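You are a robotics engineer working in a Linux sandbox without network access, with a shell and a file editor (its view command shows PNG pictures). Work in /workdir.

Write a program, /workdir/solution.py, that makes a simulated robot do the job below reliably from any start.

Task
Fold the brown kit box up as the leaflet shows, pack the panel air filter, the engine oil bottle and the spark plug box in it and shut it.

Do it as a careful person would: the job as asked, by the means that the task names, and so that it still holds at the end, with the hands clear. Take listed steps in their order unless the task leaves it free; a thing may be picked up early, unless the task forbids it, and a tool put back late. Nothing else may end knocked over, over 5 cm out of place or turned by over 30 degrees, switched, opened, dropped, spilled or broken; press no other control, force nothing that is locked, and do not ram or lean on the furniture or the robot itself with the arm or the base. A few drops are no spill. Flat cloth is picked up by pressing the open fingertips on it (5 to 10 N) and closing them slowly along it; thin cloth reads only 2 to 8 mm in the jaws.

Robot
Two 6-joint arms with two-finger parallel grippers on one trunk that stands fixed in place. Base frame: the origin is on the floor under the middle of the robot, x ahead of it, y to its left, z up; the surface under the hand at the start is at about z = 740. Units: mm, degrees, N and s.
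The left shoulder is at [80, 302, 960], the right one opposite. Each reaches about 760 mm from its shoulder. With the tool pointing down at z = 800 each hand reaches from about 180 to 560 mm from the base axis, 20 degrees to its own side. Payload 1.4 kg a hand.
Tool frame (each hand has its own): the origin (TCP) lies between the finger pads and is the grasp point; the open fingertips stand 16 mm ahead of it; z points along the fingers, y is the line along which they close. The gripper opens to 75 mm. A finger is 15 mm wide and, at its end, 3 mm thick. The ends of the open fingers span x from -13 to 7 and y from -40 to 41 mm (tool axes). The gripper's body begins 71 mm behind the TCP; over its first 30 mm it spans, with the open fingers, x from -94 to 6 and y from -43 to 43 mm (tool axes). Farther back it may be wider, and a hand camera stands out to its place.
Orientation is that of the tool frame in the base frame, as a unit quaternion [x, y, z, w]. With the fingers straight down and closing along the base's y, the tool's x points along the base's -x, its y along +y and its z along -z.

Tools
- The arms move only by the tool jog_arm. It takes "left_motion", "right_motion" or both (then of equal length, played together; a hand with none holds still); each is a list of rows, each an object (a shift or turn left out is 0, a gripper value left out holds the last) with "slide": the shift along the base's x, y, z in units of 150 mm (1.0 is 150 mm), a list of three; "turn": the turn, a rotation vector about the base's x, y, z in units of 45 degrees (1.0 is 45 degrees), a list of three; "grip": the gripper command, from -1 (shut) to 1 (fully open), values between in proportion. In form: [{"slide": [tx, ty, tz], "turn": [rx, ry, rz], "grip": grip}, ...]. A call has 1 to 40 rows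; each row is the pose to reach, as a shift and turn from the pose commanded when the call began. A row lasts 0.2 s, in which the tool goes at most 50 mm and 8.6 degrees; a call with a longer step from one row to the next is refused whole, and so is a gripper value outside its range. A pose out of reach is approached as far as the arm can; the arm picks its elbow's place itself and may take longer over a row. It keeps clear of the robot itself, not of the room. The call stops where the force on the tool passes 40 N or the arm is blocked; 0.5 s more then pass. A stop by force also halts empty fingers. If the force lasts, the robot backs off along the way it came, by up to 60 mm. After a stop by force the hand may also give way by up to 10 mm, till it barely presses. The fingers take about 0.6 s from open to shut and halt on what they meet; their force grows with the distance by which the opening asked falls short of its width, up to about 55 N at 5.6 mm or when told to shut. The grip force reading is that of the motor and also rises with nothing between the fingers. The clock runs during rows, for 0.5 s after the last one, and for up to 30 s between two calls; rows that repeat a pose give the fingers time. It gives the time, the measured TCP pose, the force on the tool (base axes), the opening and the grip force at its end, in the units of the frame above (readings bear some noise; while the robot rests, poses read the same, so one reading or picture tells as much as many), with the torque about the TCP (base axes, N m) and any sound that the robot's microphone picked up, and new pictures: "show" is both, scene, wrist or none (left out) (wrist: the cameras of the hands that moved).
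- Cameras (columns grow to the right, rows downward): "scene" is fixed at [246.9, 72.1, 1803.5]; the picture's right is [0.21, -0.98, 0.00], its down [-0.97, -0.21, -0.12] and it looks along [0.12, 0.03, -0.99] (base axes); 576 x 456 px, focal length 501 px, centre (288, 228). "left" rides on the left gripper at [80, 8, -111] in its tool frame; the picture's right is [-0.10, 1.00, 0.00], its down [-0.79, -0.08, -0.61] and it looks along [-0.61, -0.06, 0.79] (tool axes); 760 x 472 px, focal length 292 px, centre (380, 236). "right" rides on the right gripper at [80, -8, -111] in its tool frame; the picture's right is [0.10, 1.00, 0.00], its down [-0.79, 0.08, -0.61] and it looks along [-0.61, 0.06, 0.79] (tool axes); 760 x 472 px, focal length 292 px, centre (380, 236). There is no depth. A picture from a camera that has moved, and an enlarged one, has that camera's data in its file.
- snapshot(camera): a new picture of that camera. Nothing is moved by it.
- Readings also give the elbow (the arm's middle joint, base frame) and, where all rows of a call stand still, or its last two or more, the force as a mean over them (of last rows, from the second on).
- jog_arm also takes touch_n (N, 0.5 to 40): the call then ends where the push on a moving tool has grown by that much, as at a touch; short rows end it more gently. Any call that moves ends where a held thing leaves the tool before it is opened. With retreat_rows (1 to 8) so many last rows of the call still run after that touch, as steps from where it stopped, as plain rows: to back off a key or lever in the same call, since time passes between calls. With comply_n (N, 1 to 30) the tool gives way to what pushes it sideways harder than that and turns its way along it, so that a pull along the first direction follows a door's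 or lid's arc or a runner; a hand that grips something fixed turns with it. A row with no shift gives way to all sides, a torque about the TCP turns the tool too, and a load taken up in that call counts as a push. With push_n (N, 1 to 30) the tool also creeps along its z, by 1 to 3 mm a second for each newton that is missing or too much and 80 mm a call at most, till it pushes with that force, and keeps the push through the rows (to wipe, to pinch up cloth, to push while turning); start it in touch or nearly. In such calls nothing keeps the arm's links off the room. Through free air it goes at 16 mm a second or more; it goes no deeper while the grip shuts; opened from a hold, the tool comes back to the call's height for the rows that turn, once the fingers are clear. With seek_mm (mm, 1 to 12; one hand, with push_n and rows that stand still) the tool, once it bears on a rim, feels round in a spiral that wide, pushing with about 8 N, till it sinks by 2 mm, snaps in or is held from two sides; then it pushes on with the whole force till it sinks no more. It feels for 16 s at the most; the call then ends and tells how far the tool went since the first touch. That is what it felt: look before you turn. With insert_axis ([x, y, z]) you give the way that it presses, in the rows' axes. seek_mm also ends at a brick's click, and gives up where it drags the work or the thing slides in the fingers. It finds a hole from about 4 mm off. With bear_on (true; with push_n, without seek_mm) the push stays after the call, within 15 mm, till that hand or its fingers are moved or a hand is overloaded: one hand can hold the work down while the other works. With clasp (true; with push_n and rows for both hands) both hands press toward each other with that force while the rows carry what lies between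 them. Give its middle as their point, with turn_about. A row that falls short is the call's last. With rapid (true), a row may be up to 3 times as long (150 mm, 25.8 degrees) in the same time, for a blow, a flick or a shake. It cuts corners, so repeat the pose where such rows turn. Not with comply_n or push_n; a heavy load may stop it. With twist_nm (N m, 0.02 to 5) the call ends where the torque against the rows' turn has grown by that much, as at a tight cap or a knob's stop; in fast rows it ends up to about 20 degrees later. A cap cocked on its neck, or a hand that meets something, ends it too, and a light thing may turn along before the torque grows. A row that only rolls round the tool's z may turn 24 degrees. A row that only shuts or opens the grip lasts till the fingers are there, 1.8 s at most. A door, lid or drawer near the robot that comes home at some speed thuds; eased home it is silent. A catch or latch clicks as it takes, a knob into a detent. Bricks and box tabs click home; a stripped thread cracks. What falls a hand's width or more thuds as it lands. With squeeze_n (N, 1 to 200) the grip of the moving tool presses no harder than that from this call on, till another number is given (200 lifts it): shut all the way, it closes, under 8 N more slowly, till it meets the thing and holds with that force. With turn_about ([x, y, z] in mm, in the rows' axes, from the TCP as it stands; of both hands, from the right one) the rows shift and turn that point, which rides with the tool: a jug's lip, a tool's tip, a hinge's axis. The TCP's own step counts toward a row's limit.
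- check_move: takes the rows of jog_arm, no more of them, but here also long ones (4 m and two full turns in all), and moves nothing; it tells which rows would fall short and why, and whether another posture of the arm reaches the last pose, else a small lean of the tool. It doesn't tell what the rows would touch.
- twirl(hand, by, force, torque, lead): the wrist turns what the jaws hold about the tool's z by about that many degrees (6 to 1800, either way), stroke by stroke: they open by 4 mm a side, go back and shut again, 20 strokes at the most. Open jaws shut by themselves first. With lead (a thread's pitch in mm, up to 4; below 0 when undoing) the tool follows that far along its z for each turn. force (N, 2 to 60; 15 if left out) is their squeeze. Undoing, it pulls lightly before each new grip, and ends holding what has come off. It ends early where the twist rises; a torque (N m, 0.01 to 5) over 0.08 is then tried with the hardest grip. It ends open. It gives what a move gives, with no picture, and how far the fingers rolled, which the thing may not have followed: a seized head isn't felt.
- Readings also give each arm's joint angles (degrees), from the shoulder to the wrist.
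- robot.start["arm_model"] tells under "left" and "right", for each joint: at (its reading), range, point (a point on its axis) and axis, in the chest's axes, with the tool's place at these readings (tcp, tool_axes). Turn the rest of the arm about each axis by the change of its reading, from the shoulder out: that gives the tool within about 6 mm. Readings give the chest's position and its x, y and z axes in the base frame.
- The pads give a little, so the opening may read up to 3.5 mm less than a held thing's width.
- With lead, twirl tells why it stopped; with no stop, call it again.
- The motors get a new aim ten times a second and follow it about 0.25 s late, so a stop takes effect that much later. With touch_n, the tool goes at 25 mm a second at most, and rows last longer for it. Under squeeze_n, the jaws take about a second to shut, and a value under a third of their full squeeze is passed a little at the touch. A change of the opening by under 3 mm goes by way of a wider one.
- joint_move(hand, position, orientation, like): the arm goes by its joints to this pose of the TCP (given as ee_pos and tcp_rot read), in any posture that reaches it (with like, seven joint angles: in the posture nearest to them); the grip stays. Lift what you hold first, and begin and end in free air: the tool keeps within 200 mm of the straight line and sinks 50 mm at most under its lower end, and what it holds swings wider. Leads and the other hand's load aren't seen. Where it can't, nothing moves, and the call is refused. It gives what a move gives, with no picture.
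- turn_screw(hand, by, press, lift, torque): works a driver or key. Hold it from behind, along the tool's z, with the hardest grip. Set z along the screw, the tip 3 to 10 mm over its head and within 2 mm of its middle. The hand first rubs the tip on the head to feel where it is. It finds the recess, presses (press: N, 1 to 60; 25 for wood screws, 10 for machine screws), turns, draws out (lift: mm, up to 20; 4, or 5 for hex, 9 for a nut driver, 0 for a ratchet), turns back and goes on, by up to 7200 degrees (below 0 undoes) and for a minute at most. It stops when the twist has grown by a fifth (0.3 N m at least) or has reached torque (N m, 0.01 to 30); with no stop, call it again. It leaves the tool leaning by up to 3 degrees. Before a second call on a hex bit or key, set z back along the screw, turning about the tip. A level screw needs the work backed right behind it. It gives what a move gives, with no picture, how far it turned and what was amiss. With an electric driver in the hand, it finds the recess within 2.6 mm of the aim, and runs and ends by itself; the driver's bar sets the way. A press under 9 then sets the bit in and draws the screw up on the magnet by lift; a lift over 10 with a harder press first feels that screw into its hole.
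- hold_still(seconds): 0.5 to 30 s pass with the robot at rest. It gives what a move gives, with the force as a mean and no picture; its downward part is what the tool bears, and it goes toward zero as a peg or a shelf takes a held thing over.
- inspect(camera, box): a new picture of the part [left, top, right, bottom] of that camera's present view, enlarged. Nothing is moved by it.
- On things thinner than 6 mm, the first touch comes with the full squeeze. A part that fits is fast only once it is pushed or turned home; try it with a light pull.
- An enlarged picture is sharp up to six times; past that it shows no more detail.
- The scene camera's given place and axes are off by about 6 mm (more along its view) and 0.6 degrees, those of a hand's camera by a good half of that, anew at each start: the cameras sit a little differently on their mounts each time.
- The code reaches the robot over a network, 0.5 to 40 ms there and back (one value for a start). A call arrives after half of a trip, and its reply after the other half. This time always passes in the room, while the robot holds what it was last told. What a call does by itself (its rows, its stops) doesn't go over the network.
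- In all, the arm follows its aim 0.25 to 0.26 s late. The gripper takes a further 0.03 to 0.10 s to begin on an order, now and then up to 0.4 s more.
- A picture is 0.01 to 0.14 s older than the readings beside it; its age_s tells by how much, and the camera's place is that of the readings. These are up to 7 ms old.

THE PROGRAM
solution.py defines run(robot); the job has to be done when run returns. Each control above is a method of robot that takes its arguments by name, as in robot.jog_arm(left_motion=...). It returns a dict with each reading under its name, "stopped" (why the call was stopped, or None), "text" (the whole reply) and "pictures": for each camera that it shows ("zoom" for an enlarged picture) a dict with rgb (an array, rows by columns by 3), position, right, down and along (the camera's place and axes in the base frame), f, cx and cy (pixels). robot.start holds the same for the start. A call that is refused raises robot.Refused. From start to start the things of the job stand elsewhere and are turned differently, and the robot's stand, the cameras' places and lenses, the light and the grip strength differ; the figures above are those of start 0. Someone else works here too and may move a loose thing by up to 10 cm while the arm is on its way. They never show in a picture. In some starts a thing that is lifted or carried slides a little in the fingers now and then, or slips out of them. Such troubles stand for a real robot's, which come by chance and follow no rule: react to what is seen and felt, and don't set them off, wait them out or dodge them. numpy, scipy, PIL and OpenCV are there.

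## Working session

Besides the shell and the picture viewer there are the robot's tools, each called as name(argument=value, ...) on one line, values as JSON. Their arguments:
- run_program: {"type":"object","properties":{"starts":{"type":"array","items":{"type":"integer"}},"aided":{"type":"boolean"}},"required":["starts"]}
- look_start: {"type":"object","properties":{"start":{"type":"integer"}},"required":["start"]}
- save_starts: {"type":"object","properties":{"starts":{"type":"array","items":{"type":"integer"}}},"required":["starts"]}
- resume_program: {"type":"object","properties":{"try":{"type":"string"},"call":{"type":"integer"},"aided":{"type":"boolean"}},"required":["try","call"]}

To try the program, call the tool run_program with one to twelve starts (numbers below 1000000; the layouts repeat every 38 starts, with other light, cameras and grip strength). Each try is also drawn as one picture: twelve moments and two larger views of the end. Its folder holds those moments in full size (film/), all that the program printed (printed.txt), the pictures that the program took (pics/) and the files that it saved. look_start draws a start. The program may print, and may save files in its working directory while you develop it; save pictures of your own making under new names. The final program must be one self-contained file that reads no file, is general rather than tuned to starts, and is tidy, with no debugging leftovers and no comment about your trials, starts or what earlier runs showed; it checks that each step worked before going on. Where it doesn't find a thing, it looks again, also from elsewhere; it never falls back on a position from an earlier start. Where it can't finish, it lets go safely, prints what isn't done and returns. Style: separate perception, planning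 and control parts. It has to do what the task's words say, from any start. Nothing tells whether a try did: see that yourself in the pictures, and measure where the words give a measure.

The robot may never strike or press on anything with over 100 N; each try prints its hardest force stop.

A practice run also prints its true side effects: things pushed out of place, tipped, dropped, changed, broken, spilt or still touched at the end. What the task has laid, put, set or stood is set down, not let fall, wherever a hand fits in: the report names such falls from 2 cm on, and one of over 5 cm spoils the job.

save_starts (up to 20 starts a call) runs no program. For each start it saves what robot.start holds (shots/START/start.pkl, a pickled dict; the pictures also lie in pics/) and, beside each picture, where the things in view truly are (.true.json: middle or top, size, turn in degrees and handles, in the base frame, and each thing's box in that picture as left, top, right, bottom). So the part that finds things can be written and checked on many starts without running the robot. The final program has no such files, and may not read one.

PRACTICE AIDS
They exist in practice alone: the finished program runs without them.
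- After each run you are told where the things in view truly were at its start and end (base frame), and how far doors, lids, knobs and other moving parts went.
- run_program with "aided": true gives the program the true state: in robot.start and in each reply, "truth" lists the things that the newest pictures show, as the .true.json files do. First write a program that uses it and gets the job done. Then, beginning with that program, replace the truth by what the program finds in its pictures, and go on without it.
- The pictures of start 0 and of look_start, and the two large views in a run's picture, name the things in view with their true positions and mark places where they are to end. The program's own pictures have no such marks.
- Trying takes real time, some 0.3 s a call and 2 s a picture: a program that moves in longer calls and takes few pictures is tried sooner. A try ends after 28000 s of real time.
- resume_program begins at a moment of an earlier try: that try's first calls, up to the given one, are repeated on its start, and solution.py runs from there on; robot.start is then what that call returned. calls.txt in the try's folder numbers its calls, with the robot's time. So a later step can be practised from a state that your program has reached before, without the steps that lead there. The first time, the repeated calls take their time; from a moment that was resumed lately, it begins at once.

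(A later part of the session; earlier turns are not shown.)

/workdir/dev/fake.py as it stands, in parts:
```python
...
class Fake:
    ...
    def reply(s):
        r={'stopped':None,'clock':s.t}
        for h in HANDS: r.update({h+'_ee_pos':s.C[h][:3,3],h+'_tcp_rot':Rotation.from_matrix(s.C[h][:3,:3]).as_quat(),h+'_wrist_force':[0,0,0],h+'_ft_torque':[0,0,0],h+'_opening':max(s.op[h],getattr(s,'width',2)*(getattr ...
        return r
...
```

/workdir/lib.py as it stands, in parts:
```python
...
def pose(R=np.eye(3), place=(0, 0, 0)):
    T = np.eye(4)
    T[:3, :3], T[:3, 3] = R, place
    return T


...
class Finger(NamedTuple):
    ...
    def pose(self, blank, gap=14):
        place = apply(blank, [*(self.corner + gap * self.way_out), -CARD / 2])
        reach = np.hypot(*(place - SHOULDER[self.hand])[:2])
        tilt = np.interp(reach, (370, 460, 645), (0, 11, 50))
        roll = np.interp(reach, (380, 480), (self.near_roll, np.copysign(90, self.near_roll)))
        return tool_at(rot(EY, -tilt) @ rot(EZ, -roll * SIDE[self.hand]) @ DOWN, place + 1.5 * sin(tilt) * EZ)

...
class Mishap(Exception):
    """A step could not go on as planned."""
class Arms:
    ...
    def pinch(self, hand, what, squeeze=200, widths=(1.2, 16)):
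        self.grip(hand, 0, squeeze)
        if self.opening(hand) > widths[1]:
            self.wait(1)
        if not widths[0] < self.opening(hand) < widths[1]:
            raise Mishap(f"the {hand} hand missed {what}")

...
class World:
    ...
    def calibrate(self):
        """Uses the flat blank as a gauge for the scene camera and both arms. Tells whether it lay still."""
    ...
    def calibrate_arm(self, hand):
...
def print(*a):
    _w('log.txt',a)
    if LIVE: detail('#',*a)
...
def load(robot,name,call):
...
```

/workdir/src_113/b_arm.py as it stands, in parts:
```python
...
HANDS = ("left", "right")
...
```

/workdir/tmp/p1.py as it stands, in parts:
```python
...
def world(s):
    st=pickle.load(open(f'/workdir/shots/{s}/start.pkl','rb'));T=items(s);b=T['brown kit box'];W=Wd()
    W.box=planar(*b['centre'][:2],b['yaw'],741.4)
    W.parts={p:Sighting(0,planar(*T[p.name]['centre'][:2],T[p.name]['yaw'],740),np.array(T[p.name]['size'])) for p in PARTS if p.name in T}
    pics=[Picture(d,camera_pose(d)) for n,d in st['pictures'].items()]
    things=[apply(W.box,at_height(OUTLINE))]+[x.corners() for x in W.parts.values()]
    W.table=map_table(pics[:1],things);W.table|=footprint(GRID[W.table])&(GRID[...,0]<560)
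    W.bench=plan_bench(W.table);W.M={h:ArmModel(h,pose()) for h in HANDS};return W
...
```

resume_program(try="116_start11517", call=328)

```text
start 11517: the program ran to its end; ended at 452 s after 6 calls; force stops 0; side effects: kit box right back ear is still touched; picture: runs/117_start11517/film.png
truly, at the start (base frame, mm): brown kit box middle [272.0, 66.0, 741.0], turned -81.0 degrees; panel air filter middle [427.0, 298.0, 750.0], turned -12.0 degrees; brown kit box inside top [276.0, 66.0, 743.0], turned -81.0 degrees; engine oil bottle middle [490.0, -231.0, 752.0], turned 171.0 degrees; spark plug box middle [324.0, 475.0, 752.0], turned 63.0 degrees; brown kit box right outer wall middle [292.0, -55.0, 741.0], turned to -0.0 degrees (shut 90.0, open 0.0); brown kit box right wall top middle [297.0, -87.0, 741.0], turned to 0.0 degrees (shut 90.0, open 0.0); brown kit box right front ear middle [206.0, -63.0, 741.0], turned to -0.0 degrees (shut 90.0, open 0.0); brown kit box right inner wall middle [303.0, -119.0, 741.0], turned to 0.0 degrees (shut 90.0, open 0.0); brown kit box right back ear middle [377.0, -35.0, 741.0], turned to 0.0 degrees (shut 90.0, open 0.0); brown kit box front wall middle [186.0, 51.0, 741.0], turned to 0.0 degrees (shut 90.0, open 0.0); brown kit box back wall middle [359.0, 80.0, 741.0], turned to -0.0 degrees (shut 90.0, open 0.0); brown kit box left back ear middle [339.0, 194.0, 741.0], turned to 0.0 degrees (shut 90.0, open 0.0); brown kit box right lid wing middle [462.0, -8.0, 741.0], turned to 0.0 degrees (shut 90.0, open 0.0); brown kit box left inner wall middle [242.0, 250.0, 741.0], turned to 0.0 degrees (shut 90.0, open 0.0); brown kit box left wall top middle [247.0, 218.0, 741.0], turned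 to 0.0 degrees (shut 90.0, open 0.0)
truly, at the end (base frame, mm): brown kit box middle [432.0, 0.0, 742.0], turned -90.0 degrees; panel air filter middle [431.0, 462.0, 750.0], turned 11.0 degrees; brown kit box inside top [436.0, 0.0, 743.0], turned -90.0 degrees; engine oil bottle middle [581.0, -299.0, 752.0], turned -179.0 degrees; spark plug box middle [324.0, 475.0, 752.0], turned 63.0 degrees; brown kit box right back ear middle [464.0, -86.0, 769.0], turned to 97.6 degrees (shut 90.0, open 0.0); brown kit box right outer wall middle [432.0, -122.0, 742.0], turned to -0.0 degrees (shut 90.0, open 0.0); brown kit box right front ear middle [391.0, -85.0, 775.0], turned to 101.6 degrees (shut 90.0, open 0.0); brown kit box right wall top middle [432.0, -155.0, 742.0], turned to 0.3 degrees (shut 90.0, open 0.0); brown kit box back wall middle [490.0, 0.0, 771.0], turned to 91.9 degrees (shut 90.0, open 0.0); brown kit box right lid wing middle [488.0, -103.0, 859.0], turned to 0.0 degrees (shut 90.0, open 0.0); brown kit box right inner wall middle [432.0, -187.0, 742.0], turned to -0.0 degrees (shut 90.0, open 0.0); brown kit box front wall middle [366.0, 0.0, 769.0], turned to 75.9 degrees (shut 90.0, open 0.0); brown kit box lid middle [488.0, 0.0, 857.0], turned to -1.1 degrees (shut 90.0, open 0.0); brown kit box left back ear middle [465.0, 85.0, 768.0], turned to 101.5 degrees (shut 90.0, open 0.0); brown kit box left front ear middle [391.0, 85.0, 775.0], turned to 101.6 degrees (shut 90.0, open 0.0)
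truly, parts that move: brown kit box right outer wall turns from 90 (shut) to 0 (open) degrees: -0 at the start, -0 to 0.2 on the way, -0 at the end; brown kit box right wall top turns from 90 (shut) to 0 (open) degrees: 0 at the start, 0 to 0.3 on the way, 0.3 at the end; brown kit box right front ear turns from 90 (shut) to 0 (open) degrees: -0 at the start, -20.6 to 172 on the way, 101.6 at the end; brown kit box right inner wall turns from 90 (shut) to 0 (open) degrees: 0 at the start, 0 to 0 on the way, -0 at the end; brown kit box right back ear turns from 90 (shut) to 0 (open) degrees: 0 at the start, -8.2 to 170.8 on the way, 97.6 at the end; brown kit box front wall turns from 90 (shut) to 0 (open) degrees: 0 at the start, 0 to 143.6 on the way, 75.9 at the end; brown kit box back wall turns from 90 (shut) to 0 (open) degrees: -0 at the start, -0 to 139.6 on the way, 91.9 at the end; brown kit box left back ear turns from 90 (shut) to 0 (open) degrees: 0 at the start, -5.9 to 172 on the way, 101.5 at the end
{'right_opening': 2.7, 'right_grip_force': 6.0} None
clock: 438.6
left_ee_pos: [242.2, 367.2, 1020.8]
left_tcp_rot: [0.121, 0.965, -0.003, 0.232]
left_wrist_force: [0.6, 0.3, 0.1]
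left_mean force: [0.47, 0.48, 0.46]
left_ft_torque: [-0.02, 0.0, 0.03]
left_opening: 0.0
left_grip_force: 37.1
left_joint angles: [-24.7, -30.0, 0.0, 118.1, 68.7, 75.9, -36.1]
left_elbow: [-42.0, 253.0, 1188.9]
right_ee_pos: [441.6, -77.9, 773.4]
right_tcp_rot: [0.068, 0.916, -0.012, 0.396]
right_wrist_force: [1.3, 0.0, 0.1]
right_mean force: [1.78, 0.53, 0.1]
right_ft_torque: [0.06, 0.03, 0.0]
right_opening: 2.7
right_grip_force: 6.0
right_joint angles: [38.3, 34.8, 0.0, 120.9, -12.9, 120.5, 36.2]
right_elbow: [194.1, -193.9, 1177.2]
right joints allow a turn about the tool's z of: [80.0, -160.0]
chest position: [-0.1, -0.0, 960.1]
chest axes: [[1.0, 0.0, 0.0], [0.0, 1.0, 0.0], [0.0, 0.0, 1.0]]
{'right_opening': 2.7, 'right_grip_force': 5.5} None
{'right_opening': 2.7, 'right_grip_force': 5.2} None
{'right_opening': 2.7, 'right_grip_force': 5.6} None
{'right_opening': 2.7, 'right_grip_force': 5.6} None
{'right_opening': 2.7, 'right_grip_force': 5.3} None
{'right_opening': 2.7, 'right_grip_force': 5.7} None
```

```bash
cd /workdir && cat runs/117_start11517/printed.txt; sed -n '324,330p' runs/116_start11517/calls.txt;  sed -n '264,270p' runs/113_start7003/calls.txt; grep -A8 -m1 clamp_back_ear runs/099_start20/detail.txt
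```

```text
{'right_opening': 2.7, 'right_grip_force': 6.0} None
clock: 438.6
left_ee_pos: [242.2, 367.2, 1020.8]
left_tcp_rot: [0.121, 0.965, -0.003, 0.232]
left_wrist_force: [0.6, 0.3, 0.1]
left_mean force: [0.47, 0.48, 0.46]
left_ft_torque: [-0.02, 0.0, 0.03]
left_opening: 0.0
left_grip_force: 37.1
left_joint angles: [-24.7, -30.0, 0.0, 118.1, 68.7, 75.9, -36.1]
left_elbow: [-42.0, 253.0, 1188.9]
right_ee_pos: [441.6, -77.9, 773.4]
right_tcp_rot: [0.068, 0.916, -0.012, 0.396]
right_wrist_force: [1.3, 0.0, 0.1]
right_mean force: [1.78, 0.53, 0.1]
right_ft_torque: [0.06, 0.03, 0.0]
right_opening: 2.7
right_grip_force: 6.0
right_joint angles: [38.3, 34.8, 0.0, 120.9, -12.9, 120.5, 36.2]
right_elbow: [194.1, -193.9, 1177.2]
right joints allow a turn about the tool's z of: [80.0, -160.0]
chest position: [-0.1, -0.0, 960.1]
chest axes: [[1.0, 0.0, 0.0], [0.0, 1.0, 0.0], [0.0, 0.0, 1.0]]
{'right_opening': 2.7, 'right_grip_force': 5.5} None
{'right_opening': 2.7, 'right_grip_force': 5.2} None
{'right_opening': 2.7, 'right_grip_force': 5.6} None
{'right_opening': 2.7, 'right_grip_force': 5.6} None
{'right_opening': 2.7, 'right_grip_force': 5.3} None
{'right_opening': 2.7, 'right_grip_force': 5.7} None
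324 431.4 s joint_move
325 433.9 s jog_arm
326 435.6 s jog_arm
327 437.3 s jog_arm
328 438.6 s jog_arm
329 439.6 s jog_arm
330 440.9 s joint_move
264 376.8 s joint_move
265 379.3 s jog_arm
266 381.1 s jog_arm
267 382.8 s jog_arm
268 384.1 s jog_arm
269 385.1 s jog_arm
270 386.3 s joint_move
293 clamp_back_ear SW r[29 85 103]F[2 -2 0]o0.0 
294 clamp_back_ear r[34 84 29]F[0 0 -1]o9.9 
295 clamp_back_ear r[34 85 29]F[2 -1 -1]o2.6 RBe=97
296 clamp_back_ear r[23 84 15]F[-1 1 1]o2.6 B=92
297 clamp_back_ear r[23 84 15]F[-1 0 0]o2.6 
298 fold_side_wall r[19 87 14]F[0 -1 -4]o3.0 RBe=95 B=90
299 right_front_wall SW l[-67 93 105]F[0 0 -2]o0.0 r[18 88 14]F[0 0 -4]o3.0 
 STOP 300 stopped in row 9 (left hand): the held thing left the tool; the commanded pose is now the measured one
300 right_front_wall l[-61 41 33]F[1 0 0]o8.2 r[22 85 16]F[-1 0 0]o2.6 F=84 RBe=97
```

save_starts(starts=[12687,30001,30002,30003,30004,30005,30006,30007,30008,30009,30010,30011,30012,30013,30014,30015,30016,30017,30018,30019])

```text
shots/12687: start.pkl, pics/000_scene.true.json, pics/000_right.true.json, pics/000_left.true.json
shots/30001: start.pkl, pics/000_scene.true.json, pics/000_right.true.json, pics/000_left.true.json
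shots/30002: start.pkl, pics/000_scene.true.json, pics/000_right.true.json, pics/000_left.true.json
shots/30003: start.pkl, pics/000_scene.true.json, pics/000_right.true.json, pics/000_left.true.json
shots/30004: start.pkl, pics/000_scene.true.json, pics/000_right.true.json, pics/000_left.true.json
shots/30005: start.pkl, pics/000_scene.true.json, pics/000_right.true.json, pics/000_left.true.json
shots/30006: start.pkl, pics/000_scene.true.json, pics/000_right.true.json, pics/000_left.true.json
shots/30007: start.pkl, pics/000_scene.true.json, pics/000_right.true.json, pics/000_left.true.json
shots/30008: start.pkl, pics/000_scene.true.json, pics/000_right.true.json, pics/000_left.true.json
shots/30009: start.pkl, pics/000_scene.true.json, pics/000_right.true.json, pics/000_left.true.json
shots/30010: start.pkl, pics/000_scene.true.json, pics/000_right.true.json, pics/000_left.true.json
shots/30011: start.pkl, pics/000_scene.true.json, pics/000_right.true.json, pics/000_left.true.json
shots/30012: start.pkl, pics/000_scene.true.json, pics/000_right.true.json, pics/000_left.true.json
shots/30013: start.pkl, pics/000_scene.true.json, pics/000_right.true.json, pics/000_left.true.json
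shots/30014: start.pkl, pics/000_scene.true.json, pics/000_right.true.json, pics/000_left.true.json
shots/30015: start.pkl, pics/000_scene.true.json, pics/000_right.true.json, pics/000_left.true.json
shots/30016: start.pkl, pics/000_scene.true.json, pics/000_right.true.json, pics/000_left.true.json
shots/30017: start.pkl, pics/000_scene.true.json, pics/000_right.true.json, pics/000_left.true.json
shots/30018: start.pkl, pics/000_scene.true.json, pics/000_right.true.json, pics/000_left.true.json
shots/30019: start.pkl, pics/000_scene.true.json, pics/000_right.true.json, pics/000_left.true.json
```

```bash
cd /workdir; grep -n "squeeze\|SQUEEZE" src/*.py | cut -c1-170; sed -n 1,200p dev/harness.py
```

```text
src/f_plan.py:153:PACKING_PITCH, HOVER, PART_SQUEEZE = 25, 60, 25
src/g_control.py:133:    def grip(self, hand, opening, squeeze=200):
src/g_control.py:136:        stop = self.call(self.robot.jog_arm, squeeze_n=squeeze, **{hand + "_motion": rows})
src/g_control.py:141:    def pinch(self, hand, what, squeeze=200, widths=(1.2, 16)):
src/g_control.py:142:        self.grip(hand, 0, squeeze)
src/h_skills.py:24:    arms.pinch(hand, f"the {part.name}", PART_SQUEEZE, (seen.size[1] - 6, seen.size[1] + 6))
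src/h_skills.py:381:    arms.pinch(hand, "the back ear", squeeze=6)
src/h_skills.py:391:    world.arms.pinch(hand, "the side wall", squeeze=25)
src/h_skills.py:416:    for squeeze in (25, 32, 40):
src/h_skills.py:420:            arms.grip(hand, 0, squeeze)
src/h_skills.py:623:    arms.pinch("right", "the front wall", squeeze=10)


# ---------------- development harness ----------------
import pickle, os, time, builtins, traceback, sys
np.set_printoptions(precision=1, suppress=True, linewidth=220)
LIVE=not re.fullmatch('/workdir(/tmp|/dev)?',os.getcwd())
TRUE={'front wall':'front','back wall':'back','lid':'lid','tuck flap':'tuck'}
SHORT={'front':'F','back':'B','lid':'lid','tuck':'tuck'}
PIV={'front':(0,-59),'back':(0,59),'lid':(0,117),'tuck':(0,231.5)}
for _h,_s in (('left',-1),('right',1)):
    for _a,_b,_c,_p in (('lid wing','wing','w',(82,173.2)),('front ear','front ear','Fe',(90,-89)),('back ear','back ear','Be',(90,89)),('outer wall','outer','o',(93.2,0)),('wall top','rim','t',(151.2,0)),('inner wall','inner','i',(158,0))):
        TRUE[f'{_h} {_a}']=f'{_h} {_b}';SHORT[f'{_h} {_b}']=_h[0].upper()+_c;PIV[f'{_h} {_b}']=(_p[0]*_s,_p[1])
def _w(f,a):
    with open(f if LIVE else '/dev/stdout','a') as o: builtins.print(re.sub(r'\[ ','[',re.sub(' +',' ',' '.join(map(str,a)))), file=o)
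def detail(*a):
    if LIVE or '-v' in sys.argv: _w('detail.txt',a)
def print(*a):
    _w('log.txt',a)
    if LIVE: detail('#',*a)
class Spy:
    def __init__(s, robot, state=None):
        s.r, s.start, s.Refused = robot, robot.start, robot.Refused
        s.st=state or dict(n=0,things={},G=None,said={});s.fresh=[];s.take(robot.start)
    def take(s,out):
        if out.get('truth') is not None:
            s.fresh=out['truth']
            for t in out['truth']: s.st['things'][t['name']]=dict(t,n=s.st['n'])
    def __getattr__(s, name):
        f = getattr(s.r, name)
        def g(**k):
            try: out = f(**k)
            except s.Refused: s.st['n']+=REFUSED_COUNTS; raise
            s.st['n'] += 1; s.take(out)
            for key in out:
                if not key.startswith(('left_','right_','chest','text','truth','pictures','clock','stopped','taken','stops so')) and 'times;' not in key and 'joints allow' not in key and 'hardest press' not in key: print('  NOTE', s.st['n'], key[:110], str(out[key])[:90])
            if out.get('stopped'): detail('  STOP',s.st['n'],out['stopped'][:110])
            return out
        return g
    def folds(s,age=1e9): return {TRUE[k[14:]]:t['now'] for k,t in s.st['things'].items() if k[14:] in TRUE and s.st['n']-t['n']<=age}
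    def box(s,age=3,raw=False):
        T={k:t for k,t in s.st['things'].items() if s.st['n']-t['n']<=age};b=s.st['things'].get('brown kit box')
        if not b: return None
        PP=panel_poses(pose(),s.folds());P=[(apply(PP[TRUE[k[14:]]],[*PIV[TRUE[k[14:]]],0]),t['pivot']) for k,t in T.items() if k[14:] in TRUE and 'wing' not in k]
        x=[*b['centre'][:2],b['yaw']]
        if len(P)>2:
            a,c=map(np.array,zip(*P));x=least_squares(lambda y:np.r_[(apply(planar(*y),a)-c)[:,:2].ravel(),(y-x)*('brown kit box' in T)],x,loss='soft_l1').x
        B=planar(*x,TABLE+CARD/2)
        return B if raw or s.st['G'] is None else s.st['G']@B
    def changes(s):
        now={SHORT[k]:round(v) for k,v in s.folds().items()};b=s.st['things'].get('brown kit box');said=s.st['said']
        if b: now.update(x=round(b['centre'][0]),y=round(b['centre'][1]),z=round(b['centre'][2]),yaw=round(b['yaw']),tilt=b['tilt'])
        out=[f'{k}={v}' for k,v in now.items() if abs(v-said.get(k,0))>=2 and not said.update({k:v})]
        for p in PARTS:
            t=s.st['things'].get(p.name)
            if t and np.abs(np.subtract(t['centre'],said.get(p.name,0))).max()>2: said[p.name]=t['centre'];out.append(f"{p.name.split()[1]}{np.int32(t['centre'])}{t['yaw']:.0f}t{t['tilt']}")
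        return ' '.join(out)
REFUSED_COUNTS=1
def xyy(B): return f'({B[0,3]:.1f},{B[1,3]:.1f},{yaw_of(B):.1f})'
def fstr(f): return ' '.join(f'{v}={f[k]:.0f}' for k,v in SHORT.items() if abs(f.get(k,0))>1.6)
def _plain(o):
    if isinstance(o,set): return ('__s',[getattr(p,'name',p) for p in o])
    if isinstance(o,collections.Counter): return o
    c=type(o).__name__
    if c in globals() and isinstance(o,tuple): return ('__t',c,tuple(_plain(v) for v in o))
    if c in globals() and hasattr(o,'__dict__'): return ('__o',c,{k:_plain(v) for k,v in o.__dict__.items() if k!='robot'})
    return {_plain(k):_plain(v) for k,v in o.items() if k!='pictures'} if isinstance(o,dict) else [_plain(v) for v in o] if isinstance(o,list) else o
def _back(o):
    if isinstance(o,tuple) and o and isinstance(o[0],str) and o[0]=='__s': return {p for p in PARTS if p.name in o[1]}|{h for h in HANDS if h in o[1]}
    if isinstance(o,collections.Counter): return o
    if isinstance(o,tuple) and o and isinstance(o[0],str) and o[0]=='__t':
        if o[1]=='Part': return next(p for p in PARTS if p.name==o[2][0])
        return globals()[o[1]](*map(_back,o[2]))
    if isinstance(o,tuple) and o and isinstance(o[0],str) and o[0]=='__o':
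        x=object.__new__(globals()[o[1]]);x.__dict__.update(_back(o[2]));return x
    return {_back(k):_back(v) for k,v in o.items()} if isinstance(o,dict) else [_back(v) for v in o] if isinstance(o,list) else o
def save(W):
    import zlib
    if LIVE: pickle.dump((W.robot.st['n'],zlib.compress(pickle.dumps((W.robot.st,_plain(W))))),open('ck.pkl','ab'))
def load(robot,name,call):
    import zlib
    f=open(f'/workdir/runs/{name}/ck.pkl','rb');n=-1
    while n<call: n,d=pickle.load(f)
    assert n==call,n
    st,d=pickle.loads(zlib.decompress(d));W=_back(d)
    W.__dict__.setdefault('brought',set());W.__dict__.setdefault('slides',collections.Counter());W.__dict__.setdefault('locked',{h for h in HANDS if side_stands(W.folds,h)})
    if robot: W.robot=W.arms.robot=Spy(robot,st)
    return W
_call=Arms.call
def _logged(A,control,**k):
    stop=_call(A,control,**k);W=Spy.W;out=[]
    if W.box is None: return stop
    fr=[f for f in traceback.extract_stack() if f.name not in ('_logged','_smove','play','move','swing','grip','pinch','wait')][-1]
    for h in HANDS:
        if h+'_motion' in k or abs(A.reply[h+'_ee_pos'][1])<330:
            S=Side(W.box,h);f=lambda v:(S.axes.T@v)*[1,S.sign,1];tip=apply(A.where(h),TIP)
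            out.append(f"{h[0]}{f(tip-S.centre).round().astype(int)}F{f(-A.force(h)).round().astype(int)}o{A.opening(h):.1f}")
    detail(A.robot.st['n'],fr.name,'SW' if 'like' in k else '',*out,A.robot.changes())
    if AFTER_SWING and 'like' in k and not stop: A.call(A.robot.jog_arm,**{k['hand']+'_motion':[{'slide':[0,0,0]}]})
    return stop
AFTER_SWING=False
Arms.call=_logged
_pinit=Picture.__init__
def _pi(s,data,camera): _pinit(s,data,camera);s.data=data
Picture.__init__=_pi
_fit=fit_box
USE_TRUTH=True
def fit_box(pictures,table,box,folds,expected):
    R=Spy.W.robot;t=time.process_time();B,F,Q=_fit(pictures,table,box,folds,expected);t=time.process_time()-t;Bt=R.box();Ft={**folds,**R.folds()}
    if LIVE: pickle.dump(dict(pics=[dict(png=cv2.imencode('.png',p.data['rgb'])[1],f=p.data['f'],cx=p.data['cx'],cy=p.data['cy'],camera=p.camera) for p in pictures],box=box,folds=folds,expected=expected,true_box=Bt,true_folds=Ft,fresh=list(R.folds(3)),got=(B,F),n=R.st['n']),open(f"look_{R.st['n']:04d}.pkl",'wb'))
    if Bt is None: print('   est',xyy(B),fstr(F),f'q{Q:.2f}');return B,F,Q
    print('   true',xyy(Bt),fstr(Ft),'' if USE_TRUTH==2 else f"| err {xyy(inv(Bt)@B)} {fstr({k:F[k]-v for k,v in R.folds(3).items() if abs(F[k]-v)>3})} q{Q:.2f}")
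    return (Bt,Ft,1) if USE_TRUTH else (B,F,Q)
_next=next_step
STOP_AT=None
def next_step(W):
    R=W.robot
    if R.st['G'] is None and R.box() is not None: R.st['G']=W.box@inv(R.box(9,True));print('frame',xyy(R.st['G']),'box',xyy(W.box),'bench',W.bench.crosswise[0,3],W.bench.facing[0,3])
    step=_next(W);save(W)
    print(R.st['n'],f"{W.arms.reply.get('clock',0):.0f}s",step and step.name)
    if step and STOP_AT and re.search(STOP_AT,step.name): return None
    return step
RESUME=None
_run=run
_winit=World.__init__
def _wi(s,robot): Spy.W=s;_winit(s,robot)
World.__init__=_wi
def run(robot):
    t=time.time()
    try:
        if RESUME:
            which=RESUME
            if isinstance(RESUME,list):
                b=[t for t in robot.start['truth'] if t['name']=='brown kit box'][0]
                def gap(r):
                    import zlib
                    f=open(f'/workdir/runs/{r[0]}/ck.pkl','rb');n=-1
                    while n<r[1]: n,d=pickle.load(f)
                    t=pickle.loads(zlib.decompress(d))[0]['things']['brown kit box']
                    return np.abs(np.subtract(t['centre'],b['centre'])).sum()+abs(t['yaw']-b['yaw'])
                which=min(RESUME,key=gap);print('resume',which,round(gap(which),1))
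            Spy.W=W=load(robot,*which)
            if type(robot).__name__=='Fake': robot.attach(W)
            globals().get('main',work)(W)
        else: _run(Spy(robot))
    except Exception as e: print('EXC',*[f'{f.name}:{f.lineno}' for f in traceback.extract_tb(e.__traceback__)][-5:],repr(e)[:300])
    print('end call',Spy.W.robot.st['n'],f"clock {Spy.W.arms.reply.get('clock',0):.0f}",'real',round(time.time()-t))
    if LIVE and QUIET: robot.inspect(camera='scene',box=[0,0,20,20])
QUIET=True
_find=find_part
def find_part(picture,part,*a):
    r=_find(picture,part,*a)
    if LIVE:
        R=Spy.W.robot;t=R.st['things'].get(part.name);G=R.st['G']
        if t and G is not None:
            Tt=G@planar(*t['centre'][:2],t['yaw'],TABLE)
            if r:
                e=min((inv(Tt)@r.pose@planar(0,0,k) for k in (0,180)),key=lambda T:abs(yaw_of(T)))
                if picture.camera[2,3]<1200 or apart(e,pose()).max()>4: detail('  find',R.st['n'],part.name[:5],'cam z',int(picture.camera[2,3]),f'misfit {r.misfit:.1f} err',xyy(e),r.size)
            elif picture.camera[2,3]<1200: pickle.dump((picture.data,picture.camera,part.name,Tt),open(f"miss_{R.st['n']}.pkl",'wb'))
    return r
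SPLIT=None
_move=Arms.move
def _smove(A,paths,**k):
    fr=traceback.extract_stack()[-2].name
    if SPLIT and re.search(SPLIT,fr) and all(isinstance(p,list) for p in paths.values()):
        for each in zip(*paths.values()): _move(A,dict(zip(paths,each)),**k)
    else: _move(A,paths,**k)
Arms.move=_smove
_cc=view_change
def view_change(a,b):
    r=_cc(a,b);print("   change",round(r,3));return r
```

save_starts(starts=[30020,30021,30022,30023,30024,30025,30026,30027,30028,30029,30030,30031,30032,30033,30034,30035,30036,30037,30038,30039])

```text
shots/30020: start.pkl, pics/000_scene.true.json, pics/000_right.true.json, pics/000_left.true.json
shots/30021: start.pkl, pics/000_scene.true.json, pics/000_right.true.json, pics/000_left.true.json
shots/30022: start.pkl, pics/000_scene.true.json, pics/000_right.true.json, pics/000_left.true.json
shots/30023: start.pkl, pics/000_scene.true.json, pics/000_right.true.json, pics/000_left.true.json
shots/30024: start.pkl, pics/000_scene.true.json, pics/000_right.true.json, pics/000_left.true.json
shots/30025: start.pkl, pics/000_scene.true.json, pics/000_right.true.json, pics/000_left.true.json
shots/30026: start.pkl, pics/000_scene.true.json, pics/000_right.true.json, pics/000_left.true.json
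shots/30027: start.pkl, pics/000_scene.true.json, pics/000_right.true.json, pics/000_left.true.json
shots/30028: start.pkl, pics/000_scene.true.json, pics/000_right.true.json, pics/000_left.true.json
shots/30029: start.pkl, pics/000_scene.true.json, pics/000_right.true.json, pics/000_left.true.json
shots/30030: start.pkl, pics/000_scene.true.json, pics/000_right.true.json, pics/000_left.true.json
shots/30031: start.pkl, pics/000_scene.true.json, pics/000_right.true.json, pics/000_left.true.json
shots/30032: start.pkl, pics/000_scene.true.json, pics/000_right.true.json, pics/000_left.true.json
shots/30033: start.pkl, pics/000_scene.true.json, pics/000_right.true.json, pics/000_left.true.json
shots/30034: start.pkl, pics/000_scene.true.json, pics/000_right.true.json, pics/000_left.true.json
shots/30035: start.pkl, pics/000_scene.true.json, pics/000_right.true.json, pics/000_left.true.json
shots/30036: start.pkl, pics/000_scene.true.json, pics/000_right.true.json, pics/000_left.true.json
shots/30037: start.pkl, pics/000_scene.true.json, pics/000_right.true.json, pics/000_left.true.json
shots/30038: start.pkl, pics/000_scene.true.json, pics/000_right.true.json, pics/000_left.true.json
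shots/30039: start.pkl, pics/000_scene.true.json, pics/000_right.true.json, pics/000_left.true.json
```

save_starts(starts=[30040,30041,30042,30043,30044,30045,30046,30047,30048,30049,30050,30051,30052,30053,30054,30055,30056,30057,30058,30059])

```text
shots/30040: start.pkl, pics/000_scene.true.json, pics/000_right.true.json, pics/000_left.true.json
shots/30041: start.pkl, pics/000_scene.true.json, pics/000_right.true.json, pics/000_left.true.json
shots/30042: start.pkl, pics/000_scene.true.json, pics/000_right.true.json, pics/000_left.true.json
shots/30043: start.pkl, pics/000_scene.true.json, pics/000_right.true.json, pics/000_left.true.json
shots/30044: start.pkl, pics/000_scene.true.json, pics/000_right.true.json, pics/000_left.true.json
shots/30045: start.pkl, pics/000_scene.true.json, pics/000_right.true.json, pics/000_left.true.json
shots/30046: start.pkl, pics/000_scene.true.json, pics/000_right.true.json, pics/000_left.true.json
shots/30047: start.pkl, pics/000_scene.true.json, pics/000_right.true.json, pics/000_left.true.json
shots/30048: start.pkl, pics/000_scene.true.json, pics/000_right.true.json, pics/000_left.true.json
shots/30049: start.pkl, pics/000_scene.true.json, pics/000_right.true.json, pics/000_left.true.json
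shots/30050: start.pkl, pics/000_scene.true.json, pics/000_right.true.json, pics/000_left.true.json
shots/30051: start.pkl, pics/000_scene.true.json, pics/000_right.true.json, pics/000_left.true.json
shots/30052: start.pkl, pics/000_scene.true.json, pics/000_right.true.json, pics/000_left.true.json
shots/30053: start.pkl, pics/000_scene.true.json, pics/000_right.true.json, pics/000_left.true.json
shots/30054: start.pkl, pics/000_scene.true.json, pics/000_right.true.json, pics/000_left.true.json
shots/30055: start.pkl, pics/000_scene.true.json, pics/000_right.true.json, pics/000_left.true.json
shots/30056: start.pkl, pics/000_scene.true.json, pics/000_right.true.json, pics/000_left.true.json
shots/30057: start.pkl, pics/000_scene.true.json, pics/000_right.true.json, pics/000_left.true.json
shots/30058: start.pkl, pics/000_scene.true.json, pics/000_right.true.json, pics/000_left.true.json
shots/30059: start.pkl, pics/000_scene.true.json, pics/000_right.true.json, pics/000_left.true.json
```

save_starts(starts=[30060,30061,30062,30063,30064,30065,30066,30067,30068,30069,30070,30071,30072,30073,30074,30075,30076,30077,30078,30079])

```text
shots/30060: start.pkl, pics/000_scene.true.json, pics/000_right.true.json, pics/000_left.true.json
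shots/30061: start.pkl, pics/000_scene.true.json, pics/000_right.true.json, pics/000_left.true.json
shots/30062: start.pkl, pics/000_scene.true.json, pics/000_right.true.json, pics/000_left.true.json
shots/30063: start.pkl, pics/000_scene.true.json, pics/000_right.true.json, pics/000_left.true.json
shots/30064: start.pkl, pics/000_scene.true.json, pics/000_right.true.json, pics/000_left.true.json
shots/30065: start.pkl, pics/000_scene.true.json, pics/000_right.true.json, pics/000_left.true.json
shots/30066: start.pkl, pics/000_scene.true.json, pics/000_right.true.json, pics/000_left.true.json
shots/30067: start.pkl, pics/000_scene.true.json, pics/000_right.true.json, pics/000_left.true.json
shots/30068: start.pkl, pics/000_scene.true.json, pics/000_right.true.json, pics/000_left.true.json
shots/30069: start.pkl, pics/000_scene.true.json, pics/000_right.true.json, pics/000_left.true.json
shots/30070: start.pkl, pics/000_scene.true.json, pics/000_right.true.json, pics/000_left.true.json
shots/30071: start.pkl, pics/000_scene.true.json, pics/000_right.true.json, pics/000_left.true.json
shots/30072: start.pkl, pics/000_scene.true.json, pics/000_right.true.json, pics/000_left.true.json
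shots/30073: start.pkl, pics/000_scene.true.json, pics/000_right.true.json, pics/000_left.true.json
shots/30074: start.pkl, pics/000_scene.true.json, pics/000_right.true.json, pics/000_left.true.json
shots/30075: start.pkl, pics/000_scene.true.json, pics/000_right.true.json, pics/000_left.true.json
shots/30076: start.pkl, pics/000_scene.true.json, pics/000_right.true.json, pics/000_left.true.json
shots/30077: start.pkl, pics/000_scene.true.json, pics/000_right.true.json, pics/000_left.true.json
shots/30078: start.pkl, pics/000_scene.true.json, pics/000_right.true.json, pics/000_left.true.json
shots/30079: start.pkl, pics/000_scene.true.json, pics/000_right.true.json, pics/000_left.true.json
```

save_starts(starts=[30080,30081,30082,30083,30084,30085,30086,30087,30088,30089,30090,30091,30092,30093,30094,30095,30096,30097,30098,30099])

```text
shots/30080: start.pkl, pics/000_scene.true.json, pics/000_right.true.json, pics/000_left.true.json
shots/30081: start.pkl, pics/000_scene.true.json, pics/000_right.true.json, pics/000_left.true.json
shots/30082: start.pkl, pics/000_scene.true.json, pics/000_right.true.json, pics/000_left.true.json
shots/30083: start.pkl, pics/000_scene.true.json, pics/000_right.true.json, pics/000_left.true.json
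shots/30084: start.pkl, pics/000_scene.true.json, pics/000_right.true.json, pics/000_left.true.json
shots/30085: start.pkl, pics/000_scene.true.json, pics/000_right.true.json, pics/000_left.true.json
shots/30086: start.pkl, pics/000_scene.true.json, pics/000_right.true.json, pics/000_left.true.json
shots/30087: start.pkl, pics/000_scene.true.json, pics/000_right.true.json, pics/000_left.true.json
shots/30088: start.pkl, pics/000_scene.true.json, pics/000_right.true.json, pics/000_left.true.json
shots/30089: start.pkl, pics/000_scene.true.json, pics/000_right.true.json, pics/000_left.true.json
shots/30090: start.pkl, pics/000_scene.true.json, pics/000_right.true.json, pics/000_left.true.json
shots/30091: start.pkl, pics/000_scene.true.json, pics/000_right.true.json, pics/000_left.true.json
shots/30092: start.pkl, pics/000_scene.true.json, pics/000_right.true.json, pics/000_left.true.json
shots/30093: start.pkl, pics/000_scene.true.json, pics/000_right.true.json, pics/000_left.true.json
shots/30094: start.pkl, pics/000_scene.true.json, pics/000_right.true.json, pics/000_left.true.json
shots/30095: start.pkl, pics/000_scene.true.json, pics/000_right.true.json, pics/000_left.true.json
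shots/30096: start.pkl, pics/000_scene.true.json, pics/000_right.true.json, pics/000_left.true.json
shots/30097: start.pkl, pics/000_scene.true.json, pics/000_right.true.json, pics/000_left.true.json
shots/30098: start.pkl, pics/000_scene.true.json, pics/000_right.true.json, pics/000_left.true.json
shots/30099: start.pkl, pics/000_scene.true.json, pics/000_right.true.json, pics/000_left.true.json
```

save_starts(starts=[30100,30101,30102,30103,30104,30105,30106,30107,30108,30109,30110,30111,30112,30113,30114,30115,30116,30117,30118,30119])

```text
shots/30100: start.pkl, pics/000_scene.true.json, pics/000_right.true.json, pics/000_left.true.json
shots/30101: start.pkl, pics/000_scene.true.json, pics/000_right.true.json, pics/000_left.true.json
shots/30102: start.pkl, pics/000_scene.true.json, pics/000_right.true.json, pics/000_left.true.json
shots/30103: start.pkl, pics/000_scene.true.json, pics/000_right.true.json, pics/000_left.true.json
shots/30104: start.pkl, pics/000_scene.true.json, pics/000_right.true.json, pics/000_left.true.json
shots/30105: start.pkl, pics/000_scene.true.json, pics/000_right.true.json, pics/000_left.true.json
shots/30106: start.pkl, pics/000_scene.true.json, pics/000_right.true.json, pics/000_left.true.json
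shots/30107: start.pkl, pics/000_scene.true.json, pics/000_right.true.json, pics/000_left.true.json
shots/30108: start.pkl, pics/000_scene.true.json, pics/000_right.true.json, pics/000_left.true.json
shots/30109: start.pkl, pics/000_scene.true.json, pics/000_right.true.json, pics/000_left.true.json
shots/30110: start.pkl, pics/000_scene.true.json, pics/000_right.true.json, pics/000_left.true.json
shots/30111: start.pkl, pics/000_scene.true.json, pics/000_right.true.json, pics/000_left.true.json
shots/30112: start.pkl, pics/000_scene.true.json, pics/000_right.true.json, pics/000_left.true.json
shots/30113: start.pkl, pics/000_scene.true.json, pics/000_right.true.json, pics/000_left.true.json
shots/30114: start.pkl, pics/000_scene.true.json, pics/000_right.true.json, pics/000_left.true.json
shots/30115: start.pkl, pics/000_scene.true.json, pics/000_right.true.json, pics/000_left.true.json
shots/30116: start.pkl, pics/000_scene.true.json, pics/000_right.true.json, pics/000_left.true.json
shots/30117: start.pkl, pics/000_scene.true.json, pics/000_right.true.json, pics/000_left.true.json
shots/30118: start.pkl, pics/000_scene.true.json, pics/000_right.true.json, pics/000_left.true.json
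shots/30119: start.pkl, pics/000_scene.true.json, pics/000_right.true.json, pics/000_left.true.json
```

save_starts(starts=[30120,30121,30122,30123,30124,30125,30126,30127,30128,30129,30130,30131,30132,30133,30134,30135,30136,30137,30138,30139])

```text
shots/30120: start.pkl, pics/000_scene.true.json, pics/000_right.true.json, pics/000_left.true.json
shots/30121: start.pkl, pics/000_scene.true.json, pics/000_right.true.json, pics/000_left.true.json
shots/30122: start.pkl, pics/000_scene.true.json, pics/000_right.true.json, pics/000_left.true.json
shots/30123: start.pkl, pics/000_scene.true.json, pics/000_right.true.json, pics/000_left.true.json
shots/30124: start.pkl, pics/000_scene.true.json, pics/000_right.true.json, pics/000_left.true.json
shots/30125: start.pkl, pics/000_scene.true.json, pics/000_right.true.json, pics/000_left.true.json
shots/30126: start.pkl, pics/000_scene.true.json, pics/000_right.true.json, pics/000_left.true.json
shots/30127: start.pkl, pics/000_scene.true.json, pics/000_right.true.json, pics/000_left.true.json
shots/30128: start.pkl, pics/000_scene.true.json, pics/000_right.true.json, pics/000_left.true.json
shots/30129: start.pkl, pics/000_scene.true.json, pics/000_right.true.json, pics/000_left.true.json
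shots/30130: start.pkl, pics/000_scene.true.json, pics/000_right.true.json, pics/000_left.true.json
shots/30131: start.pkl, pics/000_scene.true.json, pics/000_right.true.json, pics/000_left.true.json
shots/30132: start.pkl, pics/000_scene.true.json, pics/000_right.true.json, pics/000_left.true.json
shots/30133: start.pkl, pics/000_scene.true.json, pics/000_right.true.json, pics/000_left.true.json
shots/30134: start.pkl, pics/000_scene.true.json, pics/000_right.true.json, pics/000_left.true.json
shots/30135: start.pkl, pics/000_scene.true.json, pics/000_right.true.json, pics/000_left.true.json
shots/30136: start.pkl, pics/000_scene.true.json, pics/000_right.true.json, pics/000_left.true.json
shots/30137: start.pkl, pics/000_scene.true.json, pics/000_right.true.json, pics/000_left.true.json
shots/30138: start.pkl, pics/000_scene.true.json, pics/000_right.true.json, pics/000_left.true.json
shots/30139: start.pkl, pics/000_scene.true.json, pics/000_right.true.json, pics/000_left.true.json
```

```bash
cd /workdir && cat > tmp/expo.py <<'E'
import glob,cv2,numpy as np,json
rows=[]
for d in glob.glob('shots/*'):
    for c in ('scene','left','right'):
        a=cv2.imread(f'{d}/pics/000_{c}.png')[...,::-1].astype('f4'); g=cv2.GaussianBlur(a,(0,0),0.7); L=np.log(g+4)
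        ch=L[...,::2]-L[...,1:2]; t=(ch[...,0]<-0.15)&(abs(ch[...,1])<0.3)&(L[...,1]>4.2)
        if t.mean()<0.02: print('no teal',d,c,round(t.mean(),3)); continue
        m=np.median(ch[t],0); hp=(ch-cv2.GaussianBlur(ch,(0,0),3))[t]
        rows.append((d[6:],c,np.median(g[...,1][t]),m[0],m[1],np.median(abs(hp[:,0]))*1.48,(a.max(2)>252).mean()))
for i,n in ((2,'table G'),(3,'R/G'),(4,'B/G'),(5,'grain'),(6,'clipped')):
    for grp in (('scene',),('left','right')):
        r=sorted([x for x in rows if x[1] in grp],key=lambda x:x[i]); f=lambda x:f'{x[0]}{x[1][0]}:{x[i]:.3g}'
        print(n,grp[0],*map(f,r[:5]),'..',f'{r[len(r)//2][i]:.3g}','..',*map(f,r[-7:]))
print([x for x in rows if x[0]=='12687'])
E
python3 tmp/expo.py
```

```text
table G scene 30030s:97.7 30136s:98.1 30056s:101 30080s:101 30071s:105 .. 129 .. 30097s:156 30027s:157 30137s:158 30101s:159 7019s:159 28s:169 30026s:170
table G left 30037l:110 30062l:111 21l:111 30080l:115 30017l:118 .. 155 .. 30025l:209 30025r:209 30135r:209 30100l:214 30105r:225 12687r:225 28r:232
R/G scene 13s:-0.591 30080s:-0.542 30043s:-0.534 30078s:-0.523 30070s:-0.516 .. -0.427 .. 30044s:-0.345 20s:-0.34 33s:-0.336 12687s:-0.333 30124s:-0.331 30064s:-0.33 30052s:-0.318
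R/G left 30043l:-0.536 7016r:-0.532 30070r:-0.507 30125r:-0.507 30031l:-0.502 .. -0.426 .. 30004r:-0.333 33l:-0.332 30115r:-0.332 12687l:-0.324 30044l:-0.31 30124l:-0.306 30035l:-0.234
B/G scene 30087s:-0.176 30093s:-0.151 30056s:-0.142 30074s:-0.14 30045s:-0.14 .. -0.0472 .. 7008s:0.042 30078s:0.0435 30081s:0.0438 7017s:0.0525 30098s:0.0559 30066s:0.0578 30016s:0.0769
B/G left 30087r:-0.132 30045r:-0.129 30114r:-0.124 30091r:-0.119 19r:-0.118 .. -0.021 .. 30043l:0.0616 35r:0.0636 30016l:0.067 7017l:0.0684 7012l:0.0787 30066l:0.0791 30082l:0.0796
grain scene 9s:0.0081 30135s:0.00845 30065s:0.00854 30115s:0.00861 30040s:0.00867 .. 0.0119 .. 30083s:0.0184 7008s:0.0185 30080s:0.0186 30128s:0.0186 30084s:0.0192 30009s:0.0192 12s:0.021
grain left 30119r:0.00586 22r:0.00617 30004l:0.00633 30057l:0.00659 30079r:0.00666 .. 0.00917 .. 30077r:0.0139 30010l:0.0141 30112r:0.0143 3r:0.0147 30007l:0.0147 30130l:0.0149 21l:0.0151
clipped scene 30078s:0 30068s:0 30056s:0 30029s:0 30136s:0 .. 0.0471 .. 30137s:0.114 30051s:0.117 30026s:0.12 30089s:0.121 30115s:0.127 30108s:0.13 28s:0.144
clipped left 30066r:0 30121l:0 7005r:0 30078l:0 7008l:0 .. 0.0154 .. 30033r:0.164 13l:0.166 30071l:0.173 28r:0.191 33r:0.194 12687r:0.216 30105r:0.247
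[('12687', 'scene', np.float32(132.57838), np.float32(-0.3334689), np.float32(-0.06200528), np.float32(0.013062484), np.float64(7.233796296296296e-05)), ('12687', 'left', np.float32(185.52586), np.float32(-0.3240657), np.float32(-0.03608036), np.float32(0.010759127), np.float64(0.0005714763603925067)), ('12687', 'right', np.float32(225.40047), np.float32(-0.35991907), np.float32(-0.03862667), np.float32(0.010076565), np.float64(0.2157086306868867))]
```

```bash
cd /workdir && ./ed <<'E'
sub('''        teal = (chroma[..., 0] < -0.15) & (abs(chroma[..., 1]) < 0.3) & (self.light[..., 1] > 4.2)
        chroma -= np.median(chroma[teal], axis=0) if teal.mean() > 0.02 else np.float32([-0.42, -0.03])
''','''        burnt = self.light > np.log(252)
        teal = (chroma[..., 0] < -0.15) & (abs(chroma[..., 1]) < 0.3) & (self.light[..., 1] > 4.2) & ~burnt.any(2)
        burnt_warm = burnt[..., 0] & (chroma[..., 1] < -0.1)
        burnt_cool = burnt[..., 1] & (chroma[..., 0] < -0.1) & (chroma[..., 1] > -0.15)
        chroma -= np.median(chroma[teal], axis=0) if teal.mean() > 0.02 else np.float32([-0.42, -0.03])
        chroma[burnt_warm] = chroma[burnt_warm].clip((0.6, -9), (9, -0.25))
        chroma[burnt_cool] = 0
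''')
sub('''    """A picture with its camera's pose. Taking colours relative to the table removes the camera's colour cast."""
''','''    """A picture with its camera's pose.

    Taking colours relative to the table removes the camera's colour cast. Where the picture is burnt out, what is
    left of a colour is deepened again.
    """
''')
sub('''        for hand in HANDS:
            self.calibrate_arm(hand)
        shift''','''        if not all(map(self.calibrate_arm, HANDS)):
            return False
        shift''')
sub('''as a gauge for the scene camera and both arms. Tells whether it lay still."""''','''as a gauge for the scene camera and both arms. Tells whether it was seen lying still."""''')
sub('''        if len(views) < 5:
            raise Mishap(f"the {hand} camera saw too little of the blank")
''','''        return len(views) >= 5
''')
sub('''    def calibrate_arm(self, hand):
''','''    def calibrate_arm(self, hand):
        """Tells whether the hand's camera saw the blank from enough sides."""
''')
sub('''    for _ in range(3):
        if world.calibrate():
            break
''','''    if not any(world.calibrate() for _ in range(4)):
        raise Mishap("the cameras don't show the blank well enough")
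''')
E
awk 'length>120' src/*.py; sed -n 85,148p src/b_arm.py
```

```text
        torques[j] = 9.81e-3 * (lever[0] * axes[j, 1] - lever[1] * axes[j, 0])
    return torques


class ArmModel:
    """Where an arm's tool and camera truly are for given motor readings, learnt from views of the blank.

    The parameters are the shoulder's pose, the joints' offsets, the camera's mount and the joints' sag.
    """
    MEAN = np.r_[np.zeros(18), 0, 0.02, 0.06, 0.4, 0.3, 0]
    SPREAD = np.r_[20, 20, 10, 1, 1, 0.3, 2, 1, 1, 4, 4, 4, 4, 4, 6, 0.35, 0.35, 0.35, 0.01, 0.02, 0.04, 0.1, 0.2, 0.01]
    PLAY = np.array([0, 0, 0, 0.08, 0.08, 0])
    VIEW_NOISE = np.array([0.5, 0.5, 0.4, 0.12, 0.12, 0.12])

    def __init__(self, hand, given_mount):
        self.hand, self.given_mount = hand, given_mount
        self.set(self.MEAN)

    def set(self, x):
        foot = pose(place=SHOULDER[self.hand] - 40 * EZ)
        self.x, self.offsets, self.sag = x, x[6:12], x[18:]
        self.base = foot @ small_pose(x[:6]) @ inv(foot)
        self.mount = self.given_mount @ small_pose(x[12:18])

    def bend(self, torques):
        return self.offsets + self.sag * torques + self.PLAY * np.tanh(torques / 0.03)

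    def tool(self, q, torques=None):
        torques = gravity_torques(self.hand, q) if torques is None else torques
        return self.base @ forward(self.hand, q + self.bend(torques))

    def joints(self, T):
        q = inverse(self.hand, inv(self.base) @ T)
        return None if q is None else q - self.bend(gravity_torques(self.hand, q - self.offsets))

    def reaches(self, T, margin=5):
        """Whether a pose lies within the joints' ranges and keeps the hand off the robot's own base plate."""
        q = inverse(self.hand, inv(self.base) @ T)
        if q is None or min(*(q - self.offsets - JOINT_LOW), *(JOINT_HIGH - q + self.offsets)) < margin:
            return False
        corners = apply(inv(self.base) @ T, HAND_CORNERS)
        return np.hypot((corners[:, 0] - 150).clip(0), (abs(corners[:, 2] - 830) - 45).clip(0)).min() > 25

    def learn(self, views):
        """Fits the parameters to pairs of joint readings and measured camera poses."""
        loads = [gravity_torques(self.hand, q) for q, _ in views]

        def misfit(x):
            self.set(x)
            gaps = [pose_gap(self.tool(q, load), camera @ inv(self.mount)) for (q, camera), load in zip(views, loads)]
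            return np.r_[np.ravel(gaps / self.VIEW_NOISE), (x - self.MEAN) / self.SPREAD]

        self.set(least_squares(misfit, self.x + 1e-3, method="lm", x_scale=self.SPREAD).x)


def room_between(models, poses):
    """The least gap between the two hands and wrists, taken as balls, for poses that are within reach."""
    balls, radii = [], np.array([35, 55, 38])
    for hand, T in poses.items():
        wrist = models[hand].base @ link_poses(hand, inverse(hand, inv(models[hand].base) @ T))[3]
        balls.append(np.r_[apply(T, [(-44, 0, -150), (-55, 0, -78)]), apply(wrist, [SHOULDER[hand] + [399, 0, 390]])])
    return (np.linalg.norm(balls[0][:, None] - balls[1], axis=2) - radii - radii[:, None]).min()
```

```bash
cd /workdir && ./ed <<'E'
sub('''    arms.pinch(hand, "the back ear")
    return''','''    arms.pinch(hand, "the back ear")
    if arms.reply[hand + "_grip_force"] < 15:
        raise Mishap("the grip on the back ear is too weak")
    return''')
E
./mk 'USE_TRUTH=False'; ls tmp/*.py | tr '\n' ' '; python3 -c "
import json;d=json.load(open('shots/30105/pics/000_right.true.json'));print(json.dumps(d)[:900])"
```

```text
tmp/cal1.py tmp/cal2.py tmp/cal3.py tmp/cal4.py tmp/cal5.py tmp/cont.py tmp/e.py tmp/e1.py tmp/e2.py tmp/e3.py tmp/e4.py tmp/expo.py tmp/g1.py tmp/g2.py tmp/g3.py tmp/g4.py tmp/g5.py tmp/geo.py tmp/grip.py tmp/i1.py tmp/i2.py tmp/i3.py tmp/i4.py tmp/i5.py tmp/inbox.py tmp/k.py tmp/lay.py tmp/m1.py tmp/m2.py tmp/ortho.py tmp/p1.py tmp/p2.py tmp/p3.py tmp/pr.py tmp/pr2.py tmp/pry.py tmp/q1.py tmp/q2.py tmp/q3.py tmp/q4.py tmp/rollstat.py tmp/s1.py tmp/s2.py tmp/skills_grip.py tmp/sl.py tmp/sl2.py tmp/st.py tmp/sweep.py tmp/t.py tmp/tip.py tmp/w1.py tmp/zero.py {"time_s": 0.0, "things": [{"name": "brown kit box", "centre": [463.0, 31.0, 741.0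], "size": [186.0, 118.0, 3.0], "yaw": -121.0, "tilt": 0, "foot_top_z": [740.0, 743.0], "box": [380, 152, 536, 271]}, {"name": "panel air filter", "centre": [358.0, 297.0, 750.0], "size": [72.0, 48.0, 20.0], "yaw": 96.0, "tilt": 0, "foot_top_z": [740.0, 760.0], "box": [654, 171, 752, 217]}, {"name": "brown kit box inside", "top": [467.0, 29.0, 743.0], "size": [142.0, 91.0], "yaw": -121.0}, {"name": "engine oil bottle", "centre": [567.0, -331.0, 752.0], "size": [88.0, 44.0, 24.0], "yaw": -145.0, "tilt": 0, "foot_top_z": [740.0, 764.0], "box": [161, 223, 224, 274]}, {"name": "spark plug box", "centre": [698.0, 150.0, 752.0], "size": [85.0, 24.0, 24.0], "yaw": -91.0, "tilt": 0, "foot_top_z": [740.0, 764.0], "box": [452, 320, 461, 339]}, {"name": "brown kit box right inner wall", "centre": [368.0, -129.0, 741.0
```

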